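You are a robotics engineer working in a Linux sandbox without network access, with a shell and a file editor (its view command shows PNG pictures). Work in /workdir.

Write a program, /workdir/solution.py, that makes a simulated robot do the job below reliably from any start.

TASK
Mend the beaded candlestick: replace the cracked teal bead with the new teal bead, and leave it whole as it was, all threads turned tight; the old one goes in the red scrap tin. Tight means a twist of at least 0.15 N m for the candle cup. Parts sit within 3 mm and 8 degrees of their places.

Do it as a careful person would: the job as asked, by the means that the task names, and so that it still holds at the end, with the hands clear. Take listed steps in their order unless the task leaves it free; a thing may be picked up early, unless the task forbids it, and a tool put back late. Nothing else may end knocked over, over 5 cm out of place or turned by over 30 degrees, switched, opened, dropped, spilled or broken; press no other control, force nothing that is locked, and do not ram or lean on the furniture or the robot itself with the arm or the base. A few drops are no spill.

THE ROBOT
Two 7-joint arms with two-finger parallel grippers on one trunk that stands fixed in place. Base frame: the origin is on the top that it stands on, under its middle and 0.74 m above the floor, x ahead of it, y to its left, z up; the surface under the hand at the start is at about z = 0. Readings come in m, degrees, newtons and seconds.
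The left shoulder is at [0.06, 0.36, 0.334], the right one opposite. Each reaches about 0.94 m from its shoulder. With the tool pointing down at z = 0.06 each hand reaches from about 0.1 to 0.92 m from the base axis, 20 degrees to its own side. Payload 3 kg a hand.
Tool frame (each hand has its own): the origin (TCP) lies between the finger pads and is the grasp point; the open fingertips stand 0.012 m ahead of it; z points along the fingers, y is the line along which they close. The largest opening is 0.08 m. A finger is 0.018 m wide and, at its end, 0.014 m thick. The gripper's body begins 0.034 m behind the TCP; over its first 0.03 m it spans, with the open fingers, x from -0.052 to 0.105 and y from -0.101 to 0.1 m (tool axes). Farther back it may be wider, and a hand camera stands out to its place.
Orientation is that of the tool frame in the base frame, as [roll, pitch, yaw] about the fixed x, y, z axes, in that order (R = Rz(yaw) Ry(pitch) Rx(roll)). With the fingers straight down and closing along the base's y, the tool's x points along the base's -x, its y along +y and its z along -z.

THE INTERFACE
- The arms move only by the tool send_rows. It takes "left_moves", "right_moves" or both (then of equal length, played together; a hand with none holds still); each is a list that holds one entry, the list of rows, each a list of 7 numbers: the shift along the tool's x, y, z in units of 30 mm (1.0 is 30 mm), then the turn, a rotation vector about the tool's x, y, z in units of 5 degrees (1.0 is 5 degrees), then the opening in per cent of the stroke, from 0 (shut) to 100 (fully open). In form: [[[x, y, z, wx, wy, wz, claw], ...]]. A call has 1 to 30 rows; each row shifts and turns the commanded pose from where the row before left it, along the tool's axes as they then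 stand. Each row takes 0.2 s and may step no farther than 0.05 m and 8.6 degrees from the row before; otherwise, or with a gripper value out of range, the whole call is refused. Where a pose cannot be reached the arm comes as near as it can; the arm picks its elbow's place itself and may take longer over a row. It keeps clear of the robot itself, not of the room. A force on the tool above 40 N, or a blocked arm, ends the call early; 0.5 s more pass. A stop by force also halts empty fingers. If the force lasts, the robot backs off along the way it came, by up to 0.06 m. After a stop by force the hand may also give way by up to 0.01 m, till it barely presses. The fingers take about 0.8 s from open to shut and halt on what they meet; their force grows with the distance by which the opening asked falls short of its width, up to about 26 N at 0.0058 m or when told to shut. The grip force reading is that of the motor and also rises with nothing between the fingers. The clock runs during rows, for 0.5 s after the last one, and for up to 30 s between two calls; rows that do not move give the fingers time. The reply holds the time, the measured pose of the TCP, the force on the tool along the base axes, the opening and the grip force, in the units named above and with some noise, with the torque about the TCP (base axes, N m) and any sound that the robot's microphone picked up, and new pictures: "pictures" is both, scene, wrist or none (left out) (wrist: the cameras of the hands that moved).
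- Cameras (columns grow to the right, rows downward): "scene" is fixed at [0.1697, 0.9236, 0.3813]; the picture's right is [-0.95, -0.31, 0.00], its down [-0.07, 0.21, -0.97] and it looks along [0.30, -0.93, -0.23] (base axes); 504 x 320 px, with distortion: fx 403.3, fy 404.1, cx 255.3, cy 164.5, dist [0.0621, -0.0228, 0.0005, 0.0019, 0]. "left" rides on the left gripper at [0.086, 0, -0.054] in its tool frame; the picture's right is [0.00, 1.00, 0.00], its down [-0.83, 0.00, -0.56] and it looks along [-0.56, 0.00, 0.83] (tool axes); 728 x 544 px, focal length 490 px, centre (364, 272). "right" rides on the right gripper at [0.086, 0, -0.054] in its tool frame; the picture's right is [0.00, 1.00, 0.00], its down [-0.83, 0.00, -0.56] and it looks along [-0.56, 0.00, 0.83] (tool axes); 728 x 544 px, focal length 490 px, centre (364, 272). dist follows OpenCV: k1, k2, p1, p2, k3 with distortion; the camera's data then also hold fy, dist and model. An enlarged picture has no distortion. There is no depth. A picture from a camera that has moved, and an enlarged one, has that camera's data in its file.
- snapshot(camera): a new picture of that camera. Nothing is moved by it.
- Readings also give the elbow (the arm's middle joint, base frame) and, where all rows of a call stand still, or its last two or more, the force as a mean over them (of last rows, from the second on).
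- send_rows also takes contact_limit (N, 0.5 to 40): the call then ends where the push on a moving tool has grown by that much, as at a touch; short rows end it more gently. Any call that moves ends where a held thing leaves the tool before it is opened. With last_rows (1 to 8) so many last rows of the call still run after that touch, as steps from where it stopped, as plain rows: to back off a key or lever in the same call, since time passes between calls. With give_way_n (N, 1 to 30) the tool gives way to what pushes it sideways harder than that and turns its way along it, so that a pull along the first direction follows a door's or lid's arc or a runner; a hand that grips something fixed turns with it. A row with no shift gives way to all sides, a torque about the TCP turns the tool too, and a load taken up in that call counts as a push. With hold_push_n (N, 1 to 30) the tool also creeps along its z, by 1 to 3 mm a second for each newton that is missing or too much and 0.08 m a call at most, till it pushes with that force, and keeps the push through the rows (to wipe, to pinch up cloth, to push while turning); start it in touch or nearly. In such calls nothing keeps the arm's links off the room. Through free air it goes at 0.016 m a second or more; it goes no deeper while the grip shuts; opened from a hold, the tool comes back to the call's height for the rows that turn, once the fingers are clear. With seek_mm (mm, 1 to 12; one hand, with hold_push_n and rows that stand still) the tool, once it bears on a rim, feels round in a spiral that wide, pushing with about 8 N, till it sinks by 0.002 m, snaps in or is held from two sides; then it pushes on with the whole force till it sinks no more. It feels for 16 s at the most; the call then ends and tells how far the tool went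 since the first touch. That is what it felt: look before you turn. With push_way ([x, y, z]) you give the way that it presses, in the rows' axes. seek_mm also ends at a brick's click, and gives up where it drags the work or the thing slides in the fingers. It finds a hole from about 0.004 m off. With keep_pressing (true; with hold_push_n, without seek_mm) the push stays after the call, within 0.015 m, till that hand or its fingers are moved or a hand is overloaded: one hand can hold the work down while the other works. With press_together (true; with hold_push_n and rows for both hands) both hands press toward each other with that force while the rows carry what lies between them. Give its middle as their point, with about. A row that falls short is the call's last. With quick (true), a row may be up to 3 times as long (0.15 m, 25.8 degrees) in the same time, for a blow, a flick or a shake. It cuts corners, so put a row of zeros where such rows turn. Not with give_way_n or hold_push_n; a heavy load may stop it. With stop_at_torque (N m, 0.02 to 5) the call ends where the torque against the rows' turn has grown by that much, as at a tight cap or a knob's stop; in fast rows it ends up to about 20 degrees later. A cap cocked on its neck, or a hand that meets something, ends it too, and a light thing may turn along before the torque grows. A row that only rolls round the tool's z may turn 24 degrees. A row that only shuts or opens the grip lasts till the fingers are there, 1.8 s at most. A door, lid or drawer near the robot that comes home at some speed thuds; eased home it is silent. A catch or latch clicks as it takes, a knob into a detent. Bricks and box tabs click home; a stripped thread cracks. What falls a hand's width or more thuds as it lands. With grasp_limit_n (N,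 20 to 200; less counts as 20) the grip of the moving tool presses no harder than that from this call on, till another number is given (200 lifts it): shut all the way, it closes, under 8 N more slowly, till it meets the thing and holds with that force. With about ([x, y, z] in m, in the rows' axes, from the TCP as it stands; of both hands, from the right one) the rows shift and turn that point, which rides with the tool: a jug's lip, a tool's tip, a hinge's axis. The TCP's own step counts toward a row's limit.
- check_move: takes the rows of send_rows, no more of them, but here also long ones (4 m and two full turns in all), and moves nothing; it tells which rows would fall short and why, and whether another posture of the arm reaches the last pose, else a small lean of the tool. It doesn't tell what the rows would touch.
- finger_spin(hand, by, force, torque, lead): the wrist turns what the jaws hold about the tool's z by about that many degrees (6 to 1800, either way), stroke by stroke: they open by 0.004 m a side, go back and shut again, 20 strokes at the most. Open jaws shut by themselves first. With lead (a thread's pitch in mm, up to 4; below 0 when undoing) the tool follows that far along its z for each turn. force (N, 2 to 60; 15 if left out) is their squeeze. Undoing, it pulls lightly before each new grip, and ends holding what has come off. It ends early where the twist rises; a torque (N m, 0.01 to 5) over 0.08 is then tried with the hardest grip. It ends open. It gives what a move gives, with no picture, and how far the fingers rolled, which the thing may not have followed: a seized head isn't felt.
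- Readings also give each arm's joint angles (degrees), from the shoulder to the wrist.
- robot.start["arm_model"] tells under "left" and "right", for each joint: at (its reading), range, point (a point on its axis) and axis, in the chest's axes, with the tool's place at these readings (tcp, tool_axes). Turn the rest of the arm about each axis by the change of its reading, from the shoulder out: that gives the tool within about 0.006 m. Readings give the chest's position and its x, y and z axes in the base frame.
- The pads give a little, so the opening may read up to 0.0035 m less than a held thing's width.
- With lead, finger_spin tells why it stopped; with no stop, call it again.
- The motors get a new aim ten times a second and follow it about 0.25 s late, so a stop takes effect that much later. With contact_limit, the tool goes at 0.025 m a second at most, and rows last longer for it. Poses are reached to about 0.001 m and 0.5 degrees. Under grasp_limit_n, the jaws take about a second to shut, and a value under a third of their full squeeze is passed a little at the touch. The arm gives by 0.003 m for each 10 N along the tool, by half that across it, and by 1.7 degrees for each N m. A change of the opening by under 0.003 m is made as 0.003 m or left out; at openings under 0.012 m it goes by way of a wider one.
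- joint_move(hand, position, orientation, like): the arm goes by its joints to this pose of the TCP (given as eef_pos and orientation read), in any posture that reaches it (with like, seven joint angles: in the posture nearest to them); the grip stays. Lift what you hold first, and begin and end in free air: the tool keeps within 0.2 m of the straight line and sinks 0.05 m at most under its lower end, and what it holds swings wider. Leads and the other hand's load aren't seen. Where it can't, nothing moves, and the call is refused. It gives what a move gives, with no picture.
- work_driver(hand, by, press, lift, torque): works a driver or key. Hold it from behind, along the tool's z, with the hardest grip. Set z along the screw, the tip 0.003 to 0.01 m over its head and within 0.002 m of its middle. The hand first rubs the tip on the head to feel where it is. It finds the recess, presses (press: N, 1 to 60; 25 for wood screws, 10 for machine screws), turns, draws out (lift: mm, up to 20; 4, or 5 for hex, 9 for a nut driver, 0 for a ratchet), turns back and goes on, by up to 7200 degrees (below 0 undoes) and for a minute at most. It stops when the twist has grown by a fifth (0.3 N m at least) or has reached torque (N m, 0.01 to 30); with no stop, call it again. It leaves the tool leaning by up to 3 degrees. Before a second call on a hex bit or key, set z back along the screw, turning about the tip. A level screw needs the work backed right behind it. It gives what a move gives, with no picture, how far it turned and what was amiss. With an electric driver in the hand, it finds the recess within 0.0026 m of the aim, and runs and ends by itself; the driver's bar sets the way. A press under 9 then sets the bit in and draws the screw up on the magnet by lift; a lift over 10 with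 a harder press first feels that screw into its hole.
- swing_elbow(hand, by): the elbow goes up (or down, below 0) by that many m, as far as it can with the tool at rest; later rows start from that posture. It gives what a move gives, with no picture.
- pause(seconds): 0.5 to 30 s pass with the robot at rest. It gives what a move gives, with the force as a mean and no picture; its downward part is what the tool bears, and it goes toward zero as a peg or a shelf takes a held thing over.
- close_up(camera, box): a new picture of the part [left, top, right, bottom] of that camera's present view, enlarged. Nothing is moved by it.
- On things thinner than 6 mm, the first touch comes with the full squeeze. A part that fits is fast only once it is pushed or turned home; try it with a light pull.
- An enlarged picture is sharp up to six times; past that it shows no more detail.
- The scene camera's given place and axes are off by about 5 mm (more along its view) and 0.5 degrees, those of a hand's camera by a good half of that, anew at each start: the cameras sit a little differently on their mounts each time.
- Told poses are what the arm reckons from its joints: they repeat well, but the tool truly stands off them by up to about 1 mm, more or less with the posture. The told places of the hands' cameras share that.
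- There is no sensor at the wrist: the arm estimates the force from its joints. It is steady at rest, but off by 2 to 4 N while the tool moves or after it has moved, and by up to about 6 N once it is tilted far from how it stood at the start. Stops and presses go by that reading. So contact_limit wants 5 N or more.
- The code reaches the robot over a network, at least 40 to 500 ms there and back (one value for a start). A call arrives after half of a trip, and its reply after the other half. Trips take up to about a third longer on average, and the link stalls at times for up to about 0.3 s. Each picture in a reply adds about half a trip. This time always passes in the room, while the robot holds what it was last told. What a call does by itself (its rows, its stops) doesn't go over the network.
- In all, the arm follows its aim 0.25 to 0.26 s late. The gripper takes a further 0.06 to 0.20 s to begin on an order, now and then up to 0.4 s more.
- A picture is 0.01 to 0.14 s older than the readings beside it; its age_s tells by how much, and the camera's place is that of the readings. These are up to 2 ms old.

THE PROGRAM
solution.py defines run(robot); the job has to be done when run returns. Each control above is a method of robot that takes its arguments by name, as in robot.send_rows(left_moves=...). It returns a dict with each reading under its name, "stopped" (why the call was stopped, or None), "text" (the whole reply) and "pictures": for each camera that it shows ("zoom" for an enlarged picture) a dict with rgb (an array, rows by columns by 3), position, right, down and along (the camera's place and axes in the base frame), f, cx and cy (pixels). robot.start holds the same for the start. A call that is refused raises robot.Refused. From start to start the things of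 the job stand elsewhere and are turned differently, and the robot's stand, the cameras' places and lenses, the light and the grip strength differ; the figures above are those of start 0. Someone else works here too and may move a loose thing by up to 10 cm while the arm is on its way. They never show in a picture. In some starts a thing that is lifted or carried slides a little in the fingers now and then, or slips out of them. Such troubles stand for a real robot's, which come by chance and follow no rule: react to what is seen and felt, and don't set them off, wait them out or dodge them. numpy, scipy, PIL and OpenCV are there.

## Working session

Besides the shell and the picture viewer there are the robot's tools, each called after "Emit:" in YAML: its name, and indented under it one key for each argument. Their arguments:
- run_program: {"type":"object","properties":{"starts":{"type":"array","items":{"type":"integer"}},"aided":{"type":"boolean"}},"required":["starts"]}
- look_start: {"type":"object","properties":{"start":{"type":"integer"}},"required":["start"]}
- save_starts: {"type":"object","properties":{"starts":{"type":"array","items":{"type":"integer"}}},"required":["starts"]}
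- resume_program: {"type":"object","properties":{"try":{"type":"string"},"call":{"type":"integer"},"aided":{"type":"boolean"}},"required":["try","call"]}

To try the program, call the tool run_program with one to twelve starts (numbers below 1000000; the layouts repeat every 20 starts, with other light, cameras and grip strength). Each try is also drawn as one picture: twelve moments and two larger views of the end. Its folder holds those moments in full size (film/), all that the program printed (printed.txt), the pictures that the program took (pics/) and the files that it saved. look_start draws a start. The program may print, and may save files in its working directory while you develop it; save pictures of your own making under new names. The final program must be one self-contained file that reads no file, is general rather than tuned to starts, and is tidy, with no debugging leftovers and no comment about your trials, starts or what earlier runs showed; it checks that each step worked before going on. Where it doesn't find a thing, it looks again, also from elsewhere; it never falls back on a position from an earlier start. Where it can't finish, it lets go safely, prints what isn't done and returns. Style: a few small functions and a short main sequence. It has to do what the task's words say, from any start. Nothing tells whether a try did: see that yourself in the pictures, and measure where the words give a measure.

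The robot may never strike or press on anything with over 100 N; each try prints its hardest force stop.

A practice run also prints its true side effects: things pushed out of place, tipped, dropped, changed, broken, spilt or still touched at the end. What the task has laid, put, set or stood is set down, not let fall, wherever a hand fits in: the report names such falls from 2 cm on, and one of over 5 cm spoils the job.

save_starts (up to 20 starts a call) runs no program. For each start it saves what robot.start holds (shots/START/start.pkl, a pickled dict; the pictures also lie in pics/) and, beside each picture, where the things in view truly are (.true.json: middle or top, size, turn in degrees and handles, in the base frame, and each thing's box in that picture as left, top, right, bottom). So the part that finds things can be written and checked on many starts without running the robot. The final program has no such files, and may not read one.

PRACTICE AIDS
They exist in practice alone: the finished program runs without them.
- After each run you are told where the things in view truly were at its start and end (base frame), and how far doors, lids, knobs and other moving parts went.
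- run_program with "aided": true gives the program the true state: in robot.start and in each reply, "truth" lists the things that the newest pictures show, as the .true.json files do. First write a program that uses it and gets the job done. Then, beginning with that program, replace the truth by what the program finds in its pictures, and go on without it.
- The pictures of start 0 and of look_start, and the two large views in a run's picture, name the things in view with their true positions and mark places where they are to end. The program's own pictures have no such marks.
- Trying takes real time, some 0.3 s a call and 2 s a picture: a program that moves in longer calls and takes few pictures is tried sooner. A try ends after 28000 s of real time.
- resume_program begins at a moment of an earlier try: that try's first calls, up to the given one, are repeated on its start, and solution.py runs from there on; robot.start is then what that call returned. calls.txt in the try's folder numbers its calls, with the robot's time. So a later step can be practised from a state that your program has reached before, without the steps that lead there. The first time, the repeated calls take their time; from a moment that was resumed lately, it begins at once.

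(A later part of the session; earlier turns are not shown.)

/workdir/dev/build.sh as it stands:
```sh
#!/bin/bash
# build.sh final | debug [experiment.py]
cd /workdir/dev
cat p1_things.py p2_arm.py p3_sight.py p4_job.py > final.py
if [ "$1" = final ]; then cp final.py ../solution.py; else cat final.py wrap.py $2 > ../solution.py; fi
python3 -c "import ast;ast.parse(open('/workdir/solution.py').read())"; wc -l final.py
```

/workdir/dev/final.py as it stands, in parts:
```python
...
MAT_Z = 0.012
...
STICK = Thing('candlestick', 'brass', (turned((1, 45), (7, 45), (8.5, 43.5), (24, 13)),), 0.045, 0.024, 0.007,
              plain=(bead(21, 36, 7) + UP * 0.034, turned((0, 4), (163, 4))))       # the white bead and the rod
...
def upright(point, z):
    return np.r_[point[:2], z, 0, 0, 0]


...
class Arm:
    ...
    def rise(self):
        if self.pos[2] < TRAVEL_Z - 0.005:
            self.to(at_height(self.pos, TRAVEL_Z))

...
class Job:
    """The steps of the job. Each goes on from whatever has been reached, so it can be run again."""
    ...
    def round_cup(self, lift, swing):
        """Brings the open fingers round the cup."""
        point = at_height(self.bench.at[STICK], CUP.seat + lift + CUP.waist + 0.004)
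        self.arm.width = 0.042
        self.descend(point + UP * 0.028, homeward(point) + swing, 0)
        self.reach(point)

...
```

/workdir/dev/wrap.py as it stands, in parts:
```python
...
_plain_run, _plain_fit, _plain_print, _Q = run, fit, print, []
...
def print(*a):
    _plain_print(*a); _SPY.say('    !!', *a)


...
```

```bash
cd /workdir; cat dev/tw.py | head -40; grep -n "screw.stroke" runs/040_start217/debug.txt | tail -n 48 | cut -c1-220
```

```text
import re, sys
for run in sys.argv[1:]:
    foot = cup = 0; rows = []; out = []
    for l in open('/workdir/runs/%s/debug.txt' % run):
        m = re.search(r'foot \S+ t\S+ y(-?\d+)', l); foot = int(m[1]) if m else foot
        m = re.search(r'cup \S+ t\S+ y(-?\d+)', l); cup = int(m[1]) if m else cup
        m = re.search(r'r\[\S+ \S+ (\S+)\] h\S+ F\[(\S+) (\S+) (\S+)\] Tz(\S+) op(\S+)/(\d+)', l)
        if m: rows.append([float(x) for x in m.groups()])
        m = re.search(r'# stroke turn ([123]\d) twist (\S+)', l)
        if m:
            ld = [r for r in rows[-8:] if r[5] < 35]; fr = [r for r in rows[-4:] if r[5] > 35][0]
            out.append('%s(%d|f%d|%d,%d,%d>%d|dz%.1f)' % (m[2], (cup - foot) % 360, foot, ld[-1][1] - fr[1], ld[-1][2] - fr[2], ld[-2][3] - fr[3], ld[-1][3] - fr[3], ld[-1][0] - ld[-2][0])); g = ld[-1][6]
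    print(run, 'grip', g, ' '.join(out[-int(12):]))
740:606 t=1270 screw.stroke  r[322.8 127.7 189.6] h281/-0 F[-2 -2 12] Tz-0.01 op28.1/20 q[25 15 37 126 -13 43 -30]  ~ pan 323,128,161 t0 y-44 | cup 323,128,183 t0 y-123
741:607 t=1271 screw.stroke  r[322.8 127.7 189.5] h281/-0 F[-3 0 12] Tz-0.03 op28.1/20 q[25 15 37 126 -14 43 -30]  ~ 
742:608 t=1273 screw.stroke  r[322.7 127.7 189.2] h257/-0 F[-1 -2 10] Tz-0.23 op27.9/19 q[29 14 33 126 -12 42 -7]  ~ cup 323,128,183 t0 y-148
743:609 t=1275 screw.stroke  r[322.7 127.7 189.2] h257/-0 F[-0 -2 0] Tz-0.21 op41.9/0 q[29 14 33 126 -12 42 -7]  ~ 
744:610 t=1276 screw.stroke  r[322.2 126.8 192.0] h281/-0 F[-1 1 -1] Tz0.01 op41.9/0 q[25 15 37 126 -13 43 -31]  ~ 
745:611 t=1278 screw.stroke  r[323.1 126.8 191.2] h281/-0 F[-1 1 -1] Tz-0.04 op41.9/0 q[25 15 37 126 -13 43 -31]  ~ 
747:612 t=1280 screw.stroke  r[323.2 126.8 191.2] h281/-0 F[-1 1 -1] Tz-0.02 op28.5/21 q[25 15 37 126 -13 43 -31]  ~ 
748:613 t=1281 screw.stroke  r[323.0 127.4 189.3] h281/-0 F[-3 -4 14] Tz-0.07 op28.2/21 q[25 15 37 126 -13 43 -31]  ~ orange 323,128,142 t0 y-100 | cup 323,128,183 t0 y-151
749:614 t=1282 screw.stroke  r[323.0 127.3 189.3] h281/-0 F[-1 -1 13] Tz-0.07 op28.2/20 q[25 15 37 126 -13 42 -31]  ~ 
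750:615 t=1284 screw.stroke  r[322.6 127.1 188.8] h257/-0 F[-4 3 11] Tz-0.10 op28.1/20 q[29 14 33 126 -11 42 -7]  ~ cup 323,128,183 t0 y-176
751:616 t=1286 screw.stroke  r[322.6 127.2 188.8] h256/-0 F[-2 1 -1] Tz-0.13 op42.1/0 q[29 14 33 126 -12 42 -7]  ~ 
752:617 t=1287 screw.stroke  r[322.9 125.3 190.9] h282/0 F[-1 1 -1] Tz-0.09 op42.1/0 q[25 15 37 126 -13 43 -31]  ~ 
753:618 t=1289 screw.stroke  r[323.0 126.7 190.9] h282/0 F[-1 -0 -2] Tz-0.09 op42.1/0 q[26 15 37 126 -13 43 -31]  ~ 
755:619 t=1291 screw.stroke  r[323.2 126.5 191.4] h282/0 F[-1 0 -2] Tz-0.06 op28.6/21 q[26 15 37 125 -13 44 -31]  ~ 
756:620 t=1292 screw.stroke  r[323.4 127.3 190.7] h282/-0 F[-3 -6 15] Tz0.03 op28.6/21 q[26 15 37 126 -13 43 -31]  ~ foot 323,129,93 t0 y-98 | spacer 323,129,123 t0 y-101 | orange 323,129,142 t0 y-100 | pan 323,129,161 t
757:621 t=1293 screw.stroke  r[323.3 127.0 190.6] h282/-0 F[-0 0 13] Tz0.04 op28.6/21 q[25 15 37 126 -13 43 -31]  ~ foot 323,128,93 t0 y-98 | spacer 322,128,123 t0 y-101 | orange 323,128,142 t0 y-100 | pan 323,128,161 t0
758:622 t=1295 screw.stroke  r[322.8 127.0 190.1] h257/-0 F[-2 -0 14] Tz-0.08 op28.6/22 q[29 14 33 126 -12 42 -7]  ~ spacer 323,128,123 t0 y-101 | cup 323,128,183 t0 y159
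759:623 t=1297 screw.stroke  r[322.7 127.0 190.1] h257/-0 F[-1 -1 -1] Tz-0.20 op41.6/0 q[29 14 33 126 -12 42 -7]  ~ spacer 322,128,123 t0 y-101
760:624 t=1298 screw.stroke  r[322.8 124.7 191.5] h282/-0 F[-0 -0 -1] Tz-0.12 op41.6/0 q[25 14 36 126 -12 43 -31]  ~ 
761:625 t=1300 screw.stroke  r[323.3 126.2 191.0] h281/-0 F[-0 -1 -1] Tz-0.05 op41.6/0 q[26 15 36 126 -12 43 -31]  ~ 
763:626 t=1302 screw.stroke  r[323.5 126.3 191.0] h281/-0 F[0 -2 -0] Tz-0.04 op28.8/22 q[26 15 36 126 -13 43 -31]  ~ spacer 322,129,123 t0 y-101 | orange 323,129,142 t0 y-100
764:627 t=1303 screw.stroke  r[323.4 126.7 189.2] h281/-0 F[-1 -4 13] Tz0.00 op28.8/21 q[26 15 36 126 -13 43 -31]  ~ foot 323,129,93 t0 y-98 | pan 323,129,161 t0 y-45 | cup 323,129,183 t0 y159
765:628 t=1304 screw.stroke  r[323.4 126.8 189.2] h281/-0 F[-1 -4 13] Tz0.00 op28.8/21 q[26 15 36 126 -13 43 -31]  ~ 
766:629 t=1306 screw.stroke  r[322.9 127.0 186.4] h256/-0 F[0 1 5] Tz-0.10 op27.9/21 q[29 14 33 126 -12 42 -6]  ~ foot 323,128,93 t0 y-98 | orange 323,128,142 t0 y-100 | pan 323,128,161 t0 y-46 | cup 323,128,183 t0 y152
767:630 t=1308 screw.stroke  r[322.9 127.0 186.4] h256/-0 F[-1 -1 -1] Tz-0.17 op41.9/0 q[29 14 33 126 -12 42 -6]  ~ orange 323,129,142 t0 y-100
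768:631 t=1310 screw.stroke  r[322.4 126.0 191.1] h281/-0 F[-2 0 1] Tz-0.14 op41.9/0 q[26 14 36 126 -12 43 -31]  ~ 
769:632 t=1311 screw.stroke  r[323.4 126.3 190.9] h281/-0 F[-3 -1 0] Tz-0.13 op41.9/0 q[26 15 36 126 -12 43 -31]  ~ 
771:633 t=1313 screw.stroke  r[323.4 126.3 190.9] h281/-0 F[-3 -0 1] Tz-0.10 op28.4/21 q[26 15 36 126 -12 43 -31]  ~ 
772:634 t=1314 screw.stroke  r[323.6 127.0 189.9] h282/0 F[-6 -6 17] Tz0.01 op28.4/22 q[26 15 36 126 -13 43 -31]  ~ foot 323,129,93 t0 y-99 | spacer 323,129,123 t0 y-101 | pan 323,129,161 t0 y-46 | cup 323,129,183 t0 y15
773:635 t=1315 screw.stroke  r[323.4 126.8 189.8] h281/-0 F[-1 -1 16] Tz0.03 op28.4/21 q[26 15 36 126 -13 43 -31]  ~ spacer 322,129,123 t0 y-101
774:636 t=1317 screw.stroke  r[323.0 126.9 189.4] h256/-0 F[-4 3 10] Tz0.07 op28.5/21 q[30 14 32 126 -11 42 -7]  ~ spacer 323,129,123 t0 y-101 | pan 323,128,161 t0 y-46 | cup 323,129,183 t0 y128
775:637 t=1319 screw.stroke  r[322.9 126.9 189.4] h256/-0 F[-2 1 -2] Tz-0.06 op41.5/0 q[30 14 32 126 -11 42 -7]  ~ pan 323,129,161 t0 y-46
776:638 t=1321 screw.stroke  r[322.9 125.1 191.1] h281/-0 F[0 1 -1] Tz-0.05 op41.5/0 q[26 14 36 126 -12 43 -31]  ~ 
777:639 t=1322 screw.stroke  r[323.5 126.4 191.0] h281/0 F[-1 2 -0] Tz-0.03 op41.5/0 q[26 15 36 126 -12 43 -31]  ~ 
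779:640 t=1324 screw.stroke  r[323.7 126.4 191.0] h281/0 F[-0 2 -0] Tz-0.03 op28.8/24 q[26 15 36 126 -12 43 -31]  ~ 
780:641 t=1325 screw.stroke  r[323.7 126.7 190.8] h281/-0 F[-1 -4 17] Tz-0.06 op28.8/24 q[26 15 36 126 -13 43 -31]  ~ 
781:642 t=1326 screw.stroke  r[323.7 126.5 190.7] h281/-0 F[0 2 16] Tz-0.10 op28.8/23 q[26 15 36 126 -13 43 -31]  ~ 
782:643 t=1328 screw.stroke  r[322.7 126.0 186.2] h257/-0 F[-2 1 8] Tz0.14 op28.1/21 q[30 14 32 126 -11 42 -7]  ~ foot 323,128,93 t0 y-99 | spacer 323,128,123 t0 y-102 | orange 323,128,142 t0 y-101 | pan 323,128,161 t0 y
783:644 t=1330 screw.stroke  r[322.7 126.0 186.2] h257/-0 F[-2 -0 1] Tz-0.02 op42.1/0 q[30 14 32 126 -11 42 -7]  ~ 
784:645 t=1332 screw.stroke  r[322.7 124.4 191.6] h282/0 F[-0 1 -2] Tz-0.28 op42.1/0 q[26 14 36 126 -12 43 -31]  ~ 
785:646 t=1333 screw.stroke  r[323.8 126.6 190.1] h281/0 F[-2 1 -2] Tz-0.22 op42.1/0 q[26 15 36 125 -13 43 -31]  ~ 
787:647 t=1335 screw.stroke  r[323.6 126.6 190.1] h281/0 F[-2 0 -2] Tz-0.21 op28.6/21 q[26 15 36 125 -13 43 -31]  ~ 
788:648 t=1336 screw.stroke  r[323.8 127.1 189.6] h282/0 F[-4 -4 12] Tz-0.15 op28.6/21 q[26 15 36 126 -13 43 -31]  ~ foot 323,129,93 t0 y-99 | spacer 323,129,123 t0 y-102 | orange 323,129,142 t0 y-101 | pan 323,129,161 t
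789:649 t=1337 screw.stroke  r[323.8 127.0 189.6] h281/-0 F[-4 -2 13] Tz-0.15 op28.6/21 q[26 15 36 126 -13 43 -31]  ~ 
790:650 t=1339 screw.stroke  r[323.3 126.2 185.3] h256/-0 F[-3 1 4] Tz0.10 op27.9/18 q[30 14 32 126 -12 42 -7]  ~ foot 324,129,93 t0 y-100 | new 324,128,100 t0 y-38 | pan 324,128,161 t0 y-47 | cup 324,129,183 t0 y122
791:651 t=1341 screw.stroke  r[323.3 126.2 185.3] h256/-0 F[-2 1 -2] Tz-0.06 op41.9/0 q[30 14 32 126 -12 42 -7]  ~ 
792:652 t=1342 screw.stroke  r[323.5 124.9 190.2] h281/-0 F[0 -0 -0] Tz-0.19 op41.9/0 q[26 14 35 126 -12 43 -31]  ~ 
793:653 t=1344 screw.stroke  r[323.2 126.6 190.2] h281/-0 F[0 -2 0] Tz-0.18 op41.9/0 q[27 14 35 126 -12 43 -31]  ~ 
```

```bash
cd /workdir; for t in 042_start319 042_start317 042_start310 042_start316 042_start312; do echo $t; grep -n snapshot runs/$t/calls.txt | tail -n 4 | tr '\n' ';'; echo; done; tail -n 62 runs/042_start319/calls.txt | tr '\n' ';'
```

```text
042_start319
354:354 742.7 s snapshot;418:418 862.9 s snapshot;440:440 907.0 s snapshot;504:504 1007.1 s snapshot;
042_start317
581:581 1278.7 s snapshot;645:645 1398.8 s snapshot;660:660 1430.4 s snapshot;773:773 1605.0 s snapshot;
042_start310
356:356 729.7 s snapshot;420:420 843.7 s snapshot;442:442 886.9 s snapshot;520:520 1000.3 s snapshot;
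042_start316
408:408 963.6 s snapshot;472:472 1098.6 s snapshot;487:487 1134.8 s snapshot;558:558 1262.3 s snapshot;
042_start312
435:435 981.8 s snapshot;499:499 1115.2 s snapshot;521:521 1163.2 s snapshot;606:606 1309.3 s snapshot;
444 914.3 s send_rows;445 915.6 s send_rows;446 917.1 s send_rows;447 918.4 s send_rows;448 919.3 s send_rows;449 921.4 s send_rows;450 923.3 s send_rows;451 925.1 s send_rows;452 926.4 s send_rows;453 928.1 s send_rows;454 929.4 s send_rows;455 930.3 s send_rows;456 932.4 s send_rows;457 934.3 s send_rows;458 935.9 s send_rows;459 937.3 s send_rows;460 938.8 s send_rows;461 940.1 s send_rows;462 940.9 s send_rows;463 943.0 s send_rows;464 944.9 s send_rows;465 946.7 s send_rows;466 948.0 s send_rows;467 949.4 s send_rows;468 950.7 s send_rows;469 951.6 s send_rows;470 953.6 s send_rows;471 955.5 s send_rows;472 957.2 s send_rows;473 958.5 s send_rows;474 960.7 s send_rows;475 962.0 s send_rows;476 962.9 s send_rows;477 964.9 s send_rows;478 967.6 s send_rows;479 969.3 s send_rows;480 970.6 s send_rows;481 972.3 s send_rows;482 973.5 s send_rows;483 974.4 s send_rows;484 976.5 s send_rows;485 978.4 s send_rows;486 980.1 s send_rows;487 981.4 s send_rows;488 982.9 s send_rows;489 984.2 s send_rows;490 985.1 s send_rows;491 987.2 s send_rows;492 989.1 s send_rows;493 990.8 s send_rows;494 992.1 s send_rows;495 993.5 s send_rows;496 994.9 s send_rows;497 995.7 s send_rows;498 998.4 s send_rows;499 1000.4 s send_rows;500 1002.1 s send_rows;501 1003.4 s send_rows;502 1005.1 s send_rows;503 1007.0 s send_rows;504 1007.1 s snapshot;505 1011.6 s send_rows;
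```

```bash
cd /workdir/dev; python3 tw.py 040_start201 040_start206 040_start210 040_start211 040_start212 040_start213 040_start214 040_start215 040_start216 040_start217 040_start218 040_start219 2>&1 | sed -E 's/\|-?[0-9]+,-?[0-9]+,/|/g' | cut -c1-420; grep -n "def stroke" -A 60 p4_job.py | head -75
```

```text
040_start201 grip 22.0 0.02(230|f-115|18>17|dz-1.5) 0.10(202|f-115|18>19|dz-0.2) 0.09(177|f-115|20>18|dz-0.2) 0.10(154|f-116|19>18|dz-0.5) 0.12(139|f-116|17>10|dz-2.4) 0.21(118|f-116|15>15|dz-1.2) 0.13(109|f-116|12>9|dz-2.6)
040_start206 grip 26.0 0.04(206|f-108|16>13|dz-0.3) 0.01(181|f-108|14>15|dz-0.2) 0.00(156|f-108|15>15|dz-0.2) 0.04(131|f-108|14>14|dz-0.2) -0.01(119|f-110|14>10|dz-2.1) 0.16(95|f-110|15>16|dz-0.2) 0.20(93|f-112|15>10|dz-3.3) 0.19(79|f-115|14>11|dz-1.7)
040_start210 grip 25.0 -0.02(24|f-54|13>12|dz-0.3) -0.02(358|f-54|14>13|dz-0.2) 0.04(333|f-54|13>13|dz-0.3) 0.07(308|f-54|12>13|dz-0.2) 0.04(283|f-54|15>13|dz-0.3) 0.05(268|f-54|12>10|dz-1.7) 0.18(244|f-54|12>12|dz-0.4) 0.14(238|f-54|14>10|dz-2.9) 0.10(233|f-61|12>9|dz-2.2)
040_start211 grip 27.0 0.00(59|f-70|18>16|dz-0.4) -0.02(36|f-70|16>13|dz-0.4) -0.12(11|f-70|20>17|dz-0.2) -0.09(342|f-70|11>16|dz-0.2) 0.02(312|f-70|13>13|dz-0.2) 0.11(284|f-70|16>14|dz-0.4) 0.01(259|f-70|21>18|dz-0.4) 0.09(236|f-70|15>15|dz-0.7) 0.15(226|f-74|19>13|dz-2.5) 0.07(213|f-76|14>10|dz-2.4) 0.16(208|f-85|21>13|dz-2.9)
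040_start212 grip 22.0 0.04(8|f-91|12>11|dz-0.1) 0.01(338|f-91|17>13|dz-0.1) 0.05(308|f-91|15>12|dz-0.1) 0.08(279|f-91|14>11|dz-0.3) 0.07(254|f-91|16>16|dz-0.2) -0.02(248|f-93|17>9|dz-3.7) 0.22(226|f-95|17>13|dz-0.5) 0.11(224|f-96|16>7|dz-3.7)
040_start213 grip 22.0 0.06(47|f-120|16>16|dz-0.2) 0.01(23|f-120|17>16|dz-0.7) -0.01(358|f-120|16>16|dz-0.1) 0.02(330|f-120|13>14|dz-0.2) 0.04(305|f-120|16>13|dz-0.2) -0.02(280|f-120|14>13|dz-0.2) 0.13(257|f-120|11>11|dz-0.2) 0.09(243|f-124|13>10|dz-1.7) 0.09(232|f-124|15>9|dz-3.1) 0.20(219|f-128|13>9|dz-1.3)
040_start214 grip 23.0 -0.05(16|f-117|13>12|dz-0.8) 0.01(346|f-117|13>13|dz-0.1) 0.08(320|f-117|14>13|dz-0.3) 0.02(296|f-117|17>16|dz-0.5) -0.04(283|f-118|19>10|dz-2.6) 0.21(260|f-120|14>14|dz-0.5) -0.03(258|f-122|16>7|dz-3.3)
040_start215 grip 24.0 0.01(333|f-122|15>15|dz-0.3) 0.06(306|f-122|16>15|dz-0.4) 0.08(282|f-122|18>16|dz-0.3) 0.12(264|f-122|18>13|dz-2.0) 0.15(244|f-122|18>12|dz-1.3) 0.10(235|f-123|17>9|dz-3.2)
040_start216 grip 22.0 -0.02(23|f-106|18>17|dz0.0) 0.09(355|f-106|14>14|dz-0.5) -0.01(329|f-106|17>16|dz-0.3) 0.03(305|f-106|16>14|dz-0.3) 0.17(282|f-106|17>14|dz-0.3) 0.15(263|f-106|16>12|dz-1.9) 0.21(242|f-106|15>14|dz-0.9) 0.24(236|f-107|14>7|dz-3.4)
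040_start217 grip 18.0 0.05(340|f-98|15>14|dz-0.4) -0.02(310|f-98|12>10|dz-0.3) 0.03(282|f-98|14>12|dz-0.5) 0.12(257|f-98|14>15|dz-0.5) 0.07(250|f-98|14>6|dz-2.8) 0.13(227|f-99|18>12|dz-0.4) 0.16(223|f-99|15>7|dz-4.5) 0.16(222|f-100|15>6|dz-4.3)
040_start218 grip 26.0 0.02(70|f-77|18>15|dz-0.2) 0.04(50|f-77|15>13|dz-0.3) 0.08(23|f-77|15>15|dz-0.2) -0.04(357|f-77|18>17|dz-0.1) 0.19(333|f-78|17>16|dz-0.1) 0.03(310|f-78|19>15|dz-0.8) 0.16(292|f-79|17>13|dz-1.1) 0.05(270|f-79|18>16|dz-0.6) 0.17(269|f-85|18>9|dz-3.3) 0.14(261|f-88|17>10|dz-2.4)
040_start219 grip 22.0 0.00(66|f-126|19>17|dz-0.2) -0.02(43|f-126|14>14|dz-0.3) 0.03(15|f-126|16>14|dz-0.3) 0.02(350|f-126|17>15|dz-0.2) 0.12(325|f-126|16>17|dz-0.2) 0.14(315|f-126|18>11|dz-3.0) 0.17(294|f-126|17>14|dz-1.1) 0.21(291|f-131|15>10|dz-3.6)
387:    def stroke(self, turn, push, sink=0.0, squeeze=200):
388-        """Grips the cup, presses, turns it clockwise and goes back open, `sink` lower.
389-
390-        Gives the twist that it took, and how far the fingers slid down the cup.
391-        """
392-        arm = self.arm
393-        arm.grip(0, grasp_limit_n=squeeze)
394-        end = arm.pos - UP * sink
395-        went = abs(arm.opening - 2 * CUP.radius + 0.002) < 0.004 and arm.press(push)
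396-        pressed = arm.pos[2]
397-        went = went and arm.twirl(max(sink, 0), turn, rest=2)
398-        loaded, slid = arm.twist, pressed - arm.pos[2]
399-        arm.grip(0.042, rows=3)
400-        twist = loaded - arm.twist
401-        if not (went and arm.twirl(min(sink, 0) - push, -turn) and arm.to(end)):
402-            raise Surprise('the cup cannot be turned')
403-        return twist, slid
404-
405-    def unscrew(self):
406-        """Breaks the cup loose and runs it up its thread, pressing so that the foot stays put."""
407-        lift = self.cup_lift()
408-        self.round_cup(lift, -70)
409-        if lift < PITCH:
410-            self.stroke(-75, push=0.0055)
411-        for _ in range(int((THREAD - lift + PITCH) / PITCH * 1.5 + 1)):
412-            self.stroke(-240, push=0.002, sink=-0.0007)
413-        if self.cup_lift() < THREAD - 0.0012:
414-            raise Surprise('the cup has not come free')
415-
416-    def screw(self):
417-        """Runs the cup nearly home by eye, then turns on till the twist is high or the fingers slide on it."""
418-        self.thread(CUP)
419-        for _ in range(5):
420-            lift = self.cup_lift()
421-            if lift < 0.0006:
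422-                break
423-            turn = (0.85 * lift - 0.0002) / PITCH * 360
424-            count = int(turn / 240) + 1
425-            self.round_cup(lift, 170)
426-            for _ in range(count):
427-                self.stroke(turn / count, push=0.0015, sink=turn / count / 360 * PITCH)
428-        self.round_cup(lift, 40)
429-        signs = []
430-        while len(signs) < 24 and sum(signs[-4:]) < 3:
431-            twist, slid = self.stroke(25, push=0.008, squeeze=26)
432-            signs.append(twist > TIGHT or slid > 0.001)
433-        if sum(signs[-4:]) < 3 or self.cup_lift() > 0.001:
434-            raise Surprise('the cup is not tight')
435-
436-    def withdraw(self):
437-        """Sets down what is still held and takes the hand away."""
438-        self.wary = False
439-        try:
440-            if self.held and self.arm.gripping():
441-                self.set_down()
442-        except (Surprise, self.robot.Refused) as surprise:
443-            print(f'While letting go: {surprise}.')
444-        self.arm.travel(np.array(LOOKOUTS[0]), 180, 27)
445-
446-
447-def run(robot):
```

```bash
cd /workdir/dev; cat > x12_base.py <<'EOF'


def _experiment(robot):
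    job = Job(robot); robot.job = job; arm = job.arm; b = job.bench
    arm.width = arm.opening
    r = robot.snapshot(camera='right')
    def truth(key):
        for r in (arm.reply, first):
            for t in r.get('truth') or []:
                if key in t['name']:
                    return t
    first = r
    state = dict(raw=None, angle=0.0, fraw=None, foot=0.0)
    def track():
        raw, fraw = truth('cup')['yaw'] - truth('foot')['yaw'], truth('foot')['yaw']
        if state['raw'] is not None:
            state['angle'] -= (raw - state['raw'] + 180) % 360 - 180
            state['foot'] -= (fraw - state['fraw'] + 180) % 360 - 180
        state['raw'], state['fraw'] = raw, fraw
        return state['angle'], state['foot']
    track()
    _plain_print('cup-foot at the start', state['raw'] % 360)
    pairs, trace = [], []
    plain = job.stroke
    def stroke(turn, *a, **k):
        a0, f0 = track()
        twist, slid = plain(turn, *a, **k)
        a1, f1 = track()
        if turn > 0:
            trace.append('%d%s:%.2f%s' % (a1, '/f%d' % (f1 - f0) if abs(f1 - f0) > 2 else '', twist, '~%.0f' % (slid * 1000) if slid > 0.001 else ''))
            if a1 - a0 > turn - 6:
                pairs.append((a1, twist))
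        return twist, slid
    job.stroke = stroke
    rng = np.random.default_rng(1)
    for rep in range(_REPS):
        for name, variant in _VARIANTS.items():
            b.at[STICK] = upright(np.array(truth('cup')['centre']) + np.r_[rng.normal(0, 0.0003, 2), 0], MAT_Z)
            f0 = track()[1]
            del trace[:]
            variant(job, rng.uniform(0, 30))
            a, f = track()
            _plain_print('%s: END %d foot %d n %d | %s' % (name, a, f - f0, len(trace), ' '.join(trace[-7:])))
            b.at[STICK] = upright(np.array(truth('cup')['centre']), MAT_Z)
            job.round_cup(0, -60)
            for _ in range(4):
                if track()[0] > a - 90:
                    job.stroke(-60 - rng.uniform(0, 15), push=0.0075)
            arm.rise()
    pairs = np.array(pairs)
    _plain_print('twist by angle:', ' '.join('%d:%.2f(%d)' % (lo + 10, pairs[sel, 1].mean(), sel.sum()) for lo in range(-100, 400, 20) for sel in [(pairs[:, 0] >= lo) & (pairs[:, 0] < lo + 20)] if sel.any()))


def _loop(turn=25, push=0.008, squeeze=26, need=3, of=4, tight=0.2):
    def variant(job, offset):
        job.round_cup(0.0003, 40 + offset)
        signs = []
        while len(signs) < 24 and sum(signs[-of:]) < need:
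            twist, slid = job.stroke(turn, push=push, squeeze=squeeze)
            signs.append(twist > tight or slid > 0.001)
    return variant
EOF
cat x12_base.py > x12.py; cat >> x12.py <<'EOF'
_REPS = 3
_VARIANTS = {'A25': _loop(), 'B30': _loop(30), 'C30full': _loop(30, squeeze=200), 'D15': _loop(15, need=4, of=6)}
EOF
./build.sh debug x12.py
```

```text
1115 final.py
```

Emit:
resume_program:
  try: "042_start319"
  call: 440
  aided: true

```text
start 319: the program ran to its end; ended at 2472 s after 918 calls; force stops 0; side effects: none; picture: runs/053_start319/film.png
truly, at the start (base frame, m): candlestick foot middle [0.278, 0.194, 0.093], turned -124.0 degrees; brass spacer middle [0.278, 0.194, 0.041], turned -124.0 degrees; large white bead middle [0.278, 0.194, 0.064], turned -124.0 degrees; new teal bead middle [0.271, 0.304, 0.03], turned -93.0 degrees; brass spacer middle [0.278, 0.194, 0.123], turned -124.0 degrees; large orange bead middle [0.278, 0.194, 0.142], turned -124.0 degrees; drip pan middle [0.278, 0.194, 0.161], turned -124.0 degrees; candle cup middle [0.278, 0.194, 0.183], turned -124.0 degrees; cracked teal bead middle [0.278, 0.194, 0.1], turned -124.0 degrees; candlestick leaflet middle [0.565, 0.119, 0.133], turned -92.0 degrees; repair board middle [0.282, 0.133, 0.012], turned -93.0 degrees; red scrap tin middle [0.312, -0.079, 0.026], turned -93.0 degrees
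truly, at the end (base frame, m): candlestick foot middle [0.274, 0.179, 0.093], turned -158.0 degrees; brass spacer middle [0.274, 0.178, 0.041], turned -160.0 degrees; large white bead middle [0.274, 0.178, 0.064], turned -160.0 degrees; new teal bead middle [0.274, 0.178, 0.1], turned 149.0 degrees; brass spacer middle [0.274, 0.178, 0.123], turned -164.0 degrees; large orange bead middle [0.273, 0.178, 0.142], turned -164.0 degrees; drip pan middle [0.274, 0.178, 0.162], turned -166.0 degrees; candle cup middle [0.274, 0.179, 0.183], turned -93.0 degrees; cracked teal bead middle [0.313, -0.077, 0.037], turned -144.0 degrees; scrap tin top [0.313, -0.076, 0.016], turned -93.0 degrees; repair board middle [0.283, 0.136, 0.012], turned -93.0 degrees; candlestick leaflet middle [0.565, 0.119, 0.133], turned -92.0 degrees; red scrap tin middle [0.313, -0.076, 0.026], turned -93.0 degrees
cup-foot at the start 95.0
A25: END 169 foot 3 n 9 | 72:0.04 97:0.00 121:0.07 136:0.12~2 159:0.15 165:0.17~2 169:0.09~3
B30: END 182 foot 13 n 7 | 62:-0.02 92:0.02 122:0.06 151:0.10 158/f3:0.09~3 180/f4:0.27 182/f6:0.04~3
C30full: END 210 foot 38 n 7 | 94:0.05 124:0.01 154:0.19 183:0.28 207:0.18 207/f11:0.17~2 210/f25:0.29
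D15: END 147 foot 0 n 7 | 94:0.00 110:0.03 116:-0.01~2 128:0.07~1 142:0.11 144:0.01~3 147:-0.04~3
A25: END 170 foot 18 n 9 | 90:0.01 109:-0.02~2 134:0.07 156:0.16 161/f3:0.17~4 167/f6:0.13~3 170/f9:0.20~3
B30: END 183 foot 29 n 8 | 92:-0.01 122:0.08 151:0.15 177/f3:0.16 181/f9:0.15~3 181/f15:0.17~4 183:0.11~4
C30full: END 201 foot 26 n 6 | 98:0.04 128:0.11 158:0.17 185:0.27 188/f10:0.09~2 201/f14:0.29
D15: END 160 foot 2 n 5 | 158:0.19 159:0.07~3 158:-0.04~3 159:-0.05~3 160:-0.04~3
A25: END 175 foot 2 n 7 | 54:0.00 79:0.01 104:-0.02 120:0.05~2 144:0.14 161:0.13~2 175:0.21~2
B30: END 180 foot 7 n 6 | 74:-0.05 103:0.02 132:0.11 155:0.08~2 171:0.16~3 180/f6:0.15~3
C30full: END 197 foot 57 n 7 | 78:0.02 108:0.06 136:0.09 164:0.18 190/f3:0.24 195/f24:0.24 197/f27:0.28
D15: END 165 foot 1 n 4 | 164:0.22 164:0.12~3 164:0.11~3 165:0.09~3
twist by angle: 30:-0.02(1) 50:0.01(3) 70:0.01(7) 90:0.02(7) 110:0.02(4) 130:0.07(9) 150:0.15(9) 170:0.19(3) 190:0.26(3)
```

```bash
cd /workdir; python3 - <<'EOF'
import re,glob,numpy as np
for d in sorted(glob.glob('runs/040_*')+glob.glob('runs/04[3-9]_*')+glob.glob('runs/05*')):
    try: L=open(d+'/debug.txt').read().split('\n')
    except Exception: continue
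    def g(pred):
        v=[(float(m[1]),float(m[2])) for l in L if pred(l) for m in [re.search(r'op(\S+)/(\d+)',l)] if m and float(m[1])<33 and float(m[2])>5]
        return np.round(np.median(v,0),1) if v else None
    k=max([i for i,l in enumerate(L) if 'screw.round_cup' in l and 'unscrew' not in l] or [0])
    full=g(lambda l:'unscrew.stroke' in l or not d.startswith('runs/040'))
    L=L[k:]
    print(d,'full',full,'lim',g(lambda l:'screw.stroke' in l))
EOF
```

```text
runs/040_start201 full [28.4 32. ] lim [28.7 25. ]
runs/040_start206 full [28.6 27. ] lim [28.4 27. ]
runs/040_start210 full [28.7 25. ] lim [28.4 25. ]
runs/040_start211 full [28. 27.] lim [28.4 27. ]
runs/040_start212 full [27.8 37. ] lim [28.1 22. ]
runs/040_start213 full [28.6 22. ] lim [28.6 22. ]
runs/040_start214 full [28.3 31. ] lim [28.3 24. ]
runs/040_start215 full [28.3 39. ] lim [28.3 23. ]
runs/040_start216 full [28.9 31. ] lim [28.5 24. ]
runs/040_start217 full [27.9 35. ] lim [28.4 21. ]
runs/040_start218 full [28.8 43. ] lim [28.5 26. ]
runs/040_start219 full [27.9 30. ] lim [28.5 24. ]
runs/043_start317 full [28.2 34. ] lim None
runs/044_start310 full [28.6 32. ] lim None
runs/045_start311 full [28.6 43. ] lim None
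runs/046_start312 full [28.3 43. ] lim None
runs/047_start313 full [28.6 35. ] lim None
runs/048_start314 full [28.5 31. ] lim None
runs/049_start315 full [28.4 29. ] lim None
runs/050_start316 full [28.4 42. ] lim None
runs/051_start318 full [28.3 29. ] lim None
runs/052_start319 full [28.5 39. ] lim None
runs/053_start319 full [28.5 24. ] lim None
```

```bash
cd /workdir; ls -l --time-style=full-iso runs/053_start319 | head; grep -n "SHOT.*screw" runs/040_start213/debug.txt | tail -n 3 | cut -c1-120;  grep -n "SHOT.*screw" runs/040_start217/debug.txt | tail -n 3 | cut -c1-120; cd dev; cat x12_base.py > x12.py; cat >> x12.py <<'EOF'
_REPS = 3
_VARIANTS = {'A25': _loop(), 'B30': _loop(30, squeeze=30), 'P30': _loop(30, push=0.0065, squeeze=30)}
EOF
./build.sh debug x12.py
```

```text
total 2772
-rw-r--r-- 1 agent agent   30880 1970-01-01 00:00:00.000000000 +0000 calls.txt
-rw-r--r-- 1 agent agent  123555 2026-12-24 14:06:46.376468653 +0000 debug.txt
drwxr-xr-x 2 agent agent    4096 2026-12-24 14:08:21.488472664 +0000 film
-rw-r--r-- 1 agent agent 1466594 1970-01-01 00:00:00.000000000 +0000 film.png
-rw-r--r-- 1 agent agent 1118923 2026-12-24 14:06:46.378252830 +0000 log.pkl
drwxr-xr-x 2 agent agent    4096 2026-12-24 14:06:46.348799789 +0000 pics
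-rw-r--r-- 1 agent agent    1288 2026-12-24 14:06:45.000468594 +0000 printed.txt
-rw-r--r-- 1 agent agent   66988 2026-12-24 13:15:21.030470649 +0000 solution.py
475:395 SHOT 44 screw.cup_lift.come_over.hover  ~ 
501:417 SHOT 45 screw.cup_lift.come_over.hover  ~ 
591:495 SHOT 46 screw.cup_lift.come_over.hover  ~ 
697:570 SHOT 86 screw.cup_lift.come_over.hover  ~ 
723:592 SHOT 87 screw.cup_lift.come_over.hover  ~ 
797:656 SHOT 88 screw.cup_lift.come_over.hover  ~ 
1115 final.py
```

```bash
cd /workdir/dev; sed -i 's/_REPS = 3/_REPS = 2/' x12.py; ./build.sh debug x12.py
```

```text
1115 final.py
```

Emit:
resume_program:
  try: "040_start213"
  call: 417
  aided: true

```text
start 213: the program ran to its end; ended at 1635 s after 488 calls; force stops 0; side effects: none; picture: runs/054_start213/film.png
truly, at the start (base frame, m): candlestick foot middle [0.362, 0.13, 0.093], turned -123.0 degrees; brass spacer middle [0.362, 0.13, 0.041], turned -123.0 degrees; large white bead middle [0.362, 0.13, 0.064], turned -123.0 degrees; new teal bead middle [0.316, 0.22, 0.03], turned -91.0 degrees; brass spacer middle [0.362, 0.13, 0.123], turned -123.0 degrees; large orange bead middle [0.362, 0.13, 0.142], turned -123.0 degrees; drip pan middle [0.362, 0.13, 0.161], turned -123.0 degrees; candle cup middle [0.362, 0.13, 0.183], turned -123.0 degrees; cracked teal bead middle [0.362, 0.13, 0.1], turned -123.0 degrees; scrap tin top [0.369, -0.161, 0.016], turned -91.0 degrees; candlestick leaflet middle [0.607, 0.081, 0.133], turned -86.0 degrees; red scrap tin middle [0.369, -0.161, 0.026], turned -91.0 degrees; repair board middle [0.333, 0.05, 0.012], turned -91.0 degrees
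truly, at the end (base frame, m): candlestick foot middle [0.357, 0.12, 0.093], turned 66.0 degrees; brass spacer middle [0.357, 0.12, 0.041], turned 65.0 degrees; large white bead middle [0.357, 0.12, 0.064], turned 65.0 degrees; new teal bead middle [0.358, 0.121, 0.1], turned -19.0 degrees; brass spacer middle [0.358, 0.121, 0.123], turned 65.0 degrees; large orange bead middle [0.358, 0.121, 0.142], turned 65.0 degrees; drip pan middle [0.358, 0.12, 0.162], turned 62.0 degrees; candle cup middle [0.357, 0.12, 0.183], turned 64.0 degrees; cracked teal bead middle [0.368, -0.159, 0.037], turned 144.0 degrees; scrap tin top [0.369, -0.159, 0.016], turned -91.0 degrees; repair board middle [0.334, 0.052, 0.012], turned -91.0 degrees; candlestick leaflet middle [0.607, 0.081, 0.133], turned -86.0 degrees; red scrap tin middle [0.369, -0.159, 0.026], turned -91.0 degrees
cup-foot at the start 72.0
A25: END 209 foot 11 n 11 | 121:0.09 146:0.02 167:0.03 189:0.11 199:0.12~3 209/f8:0.16~2 209:-0.02~4
B30: END 214 foot 18 n 6 | 119:0.02 148:0.05 178:0.15 207:0.24 214/f5:0.11~4 214/f13:0.17~4
P30: END 217 foot 10 n 6 | 122:-0.01 152:0.06 181:0.05 192:0.02~2 216:0.16~1 217/f5:-0.09~3
A25: END 216 foot 3 n 7 | 111:-0.03 131:0.06~2 156:0.00 180:0.09 189:0.11~3 201:0.09~3 216:0.22~2
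B30: END 213 foot 15 n 6 | 111:-0.02~1 141:0.03 171:0.09 200:0.24 212/f4:0.14~3 213/f11:0.19~4
P30: END 214 foot 30 n 7 | 121:0.05 151:0.04 181:0.11 210:0.16 212/f6:0.02~3 212/f18:0.14~2 214/f5:0.19~3
twist by angle: 30:0.00(1) 50:-0.03(1) 70:-0.06(1) 90:0.01(1) 110:-0.01(3) 130:0.05(4) 150:0.03(6) 170:0.09(3) 190:0.09(4) 210:0.21(3)
```

```bash
cd /workdir/dev; mkdir -p old4 && cp p?_*.py old4/; sed -i 's/self.stroke(25, push=0.008, squeeze=26)/self.stroke(30, push=0.008, squeeze=28)/' p4_job.py; ./build.sh final; diff ../solution.py final_tested_041_042.py
```

```text
1115 final.py
1085c1085
<             twist, slid = self.stroke(30, push=0.008, squeeze=28)
---
>             twist, slid = self.stroke(25, push=0.008, squeeze=26)
```

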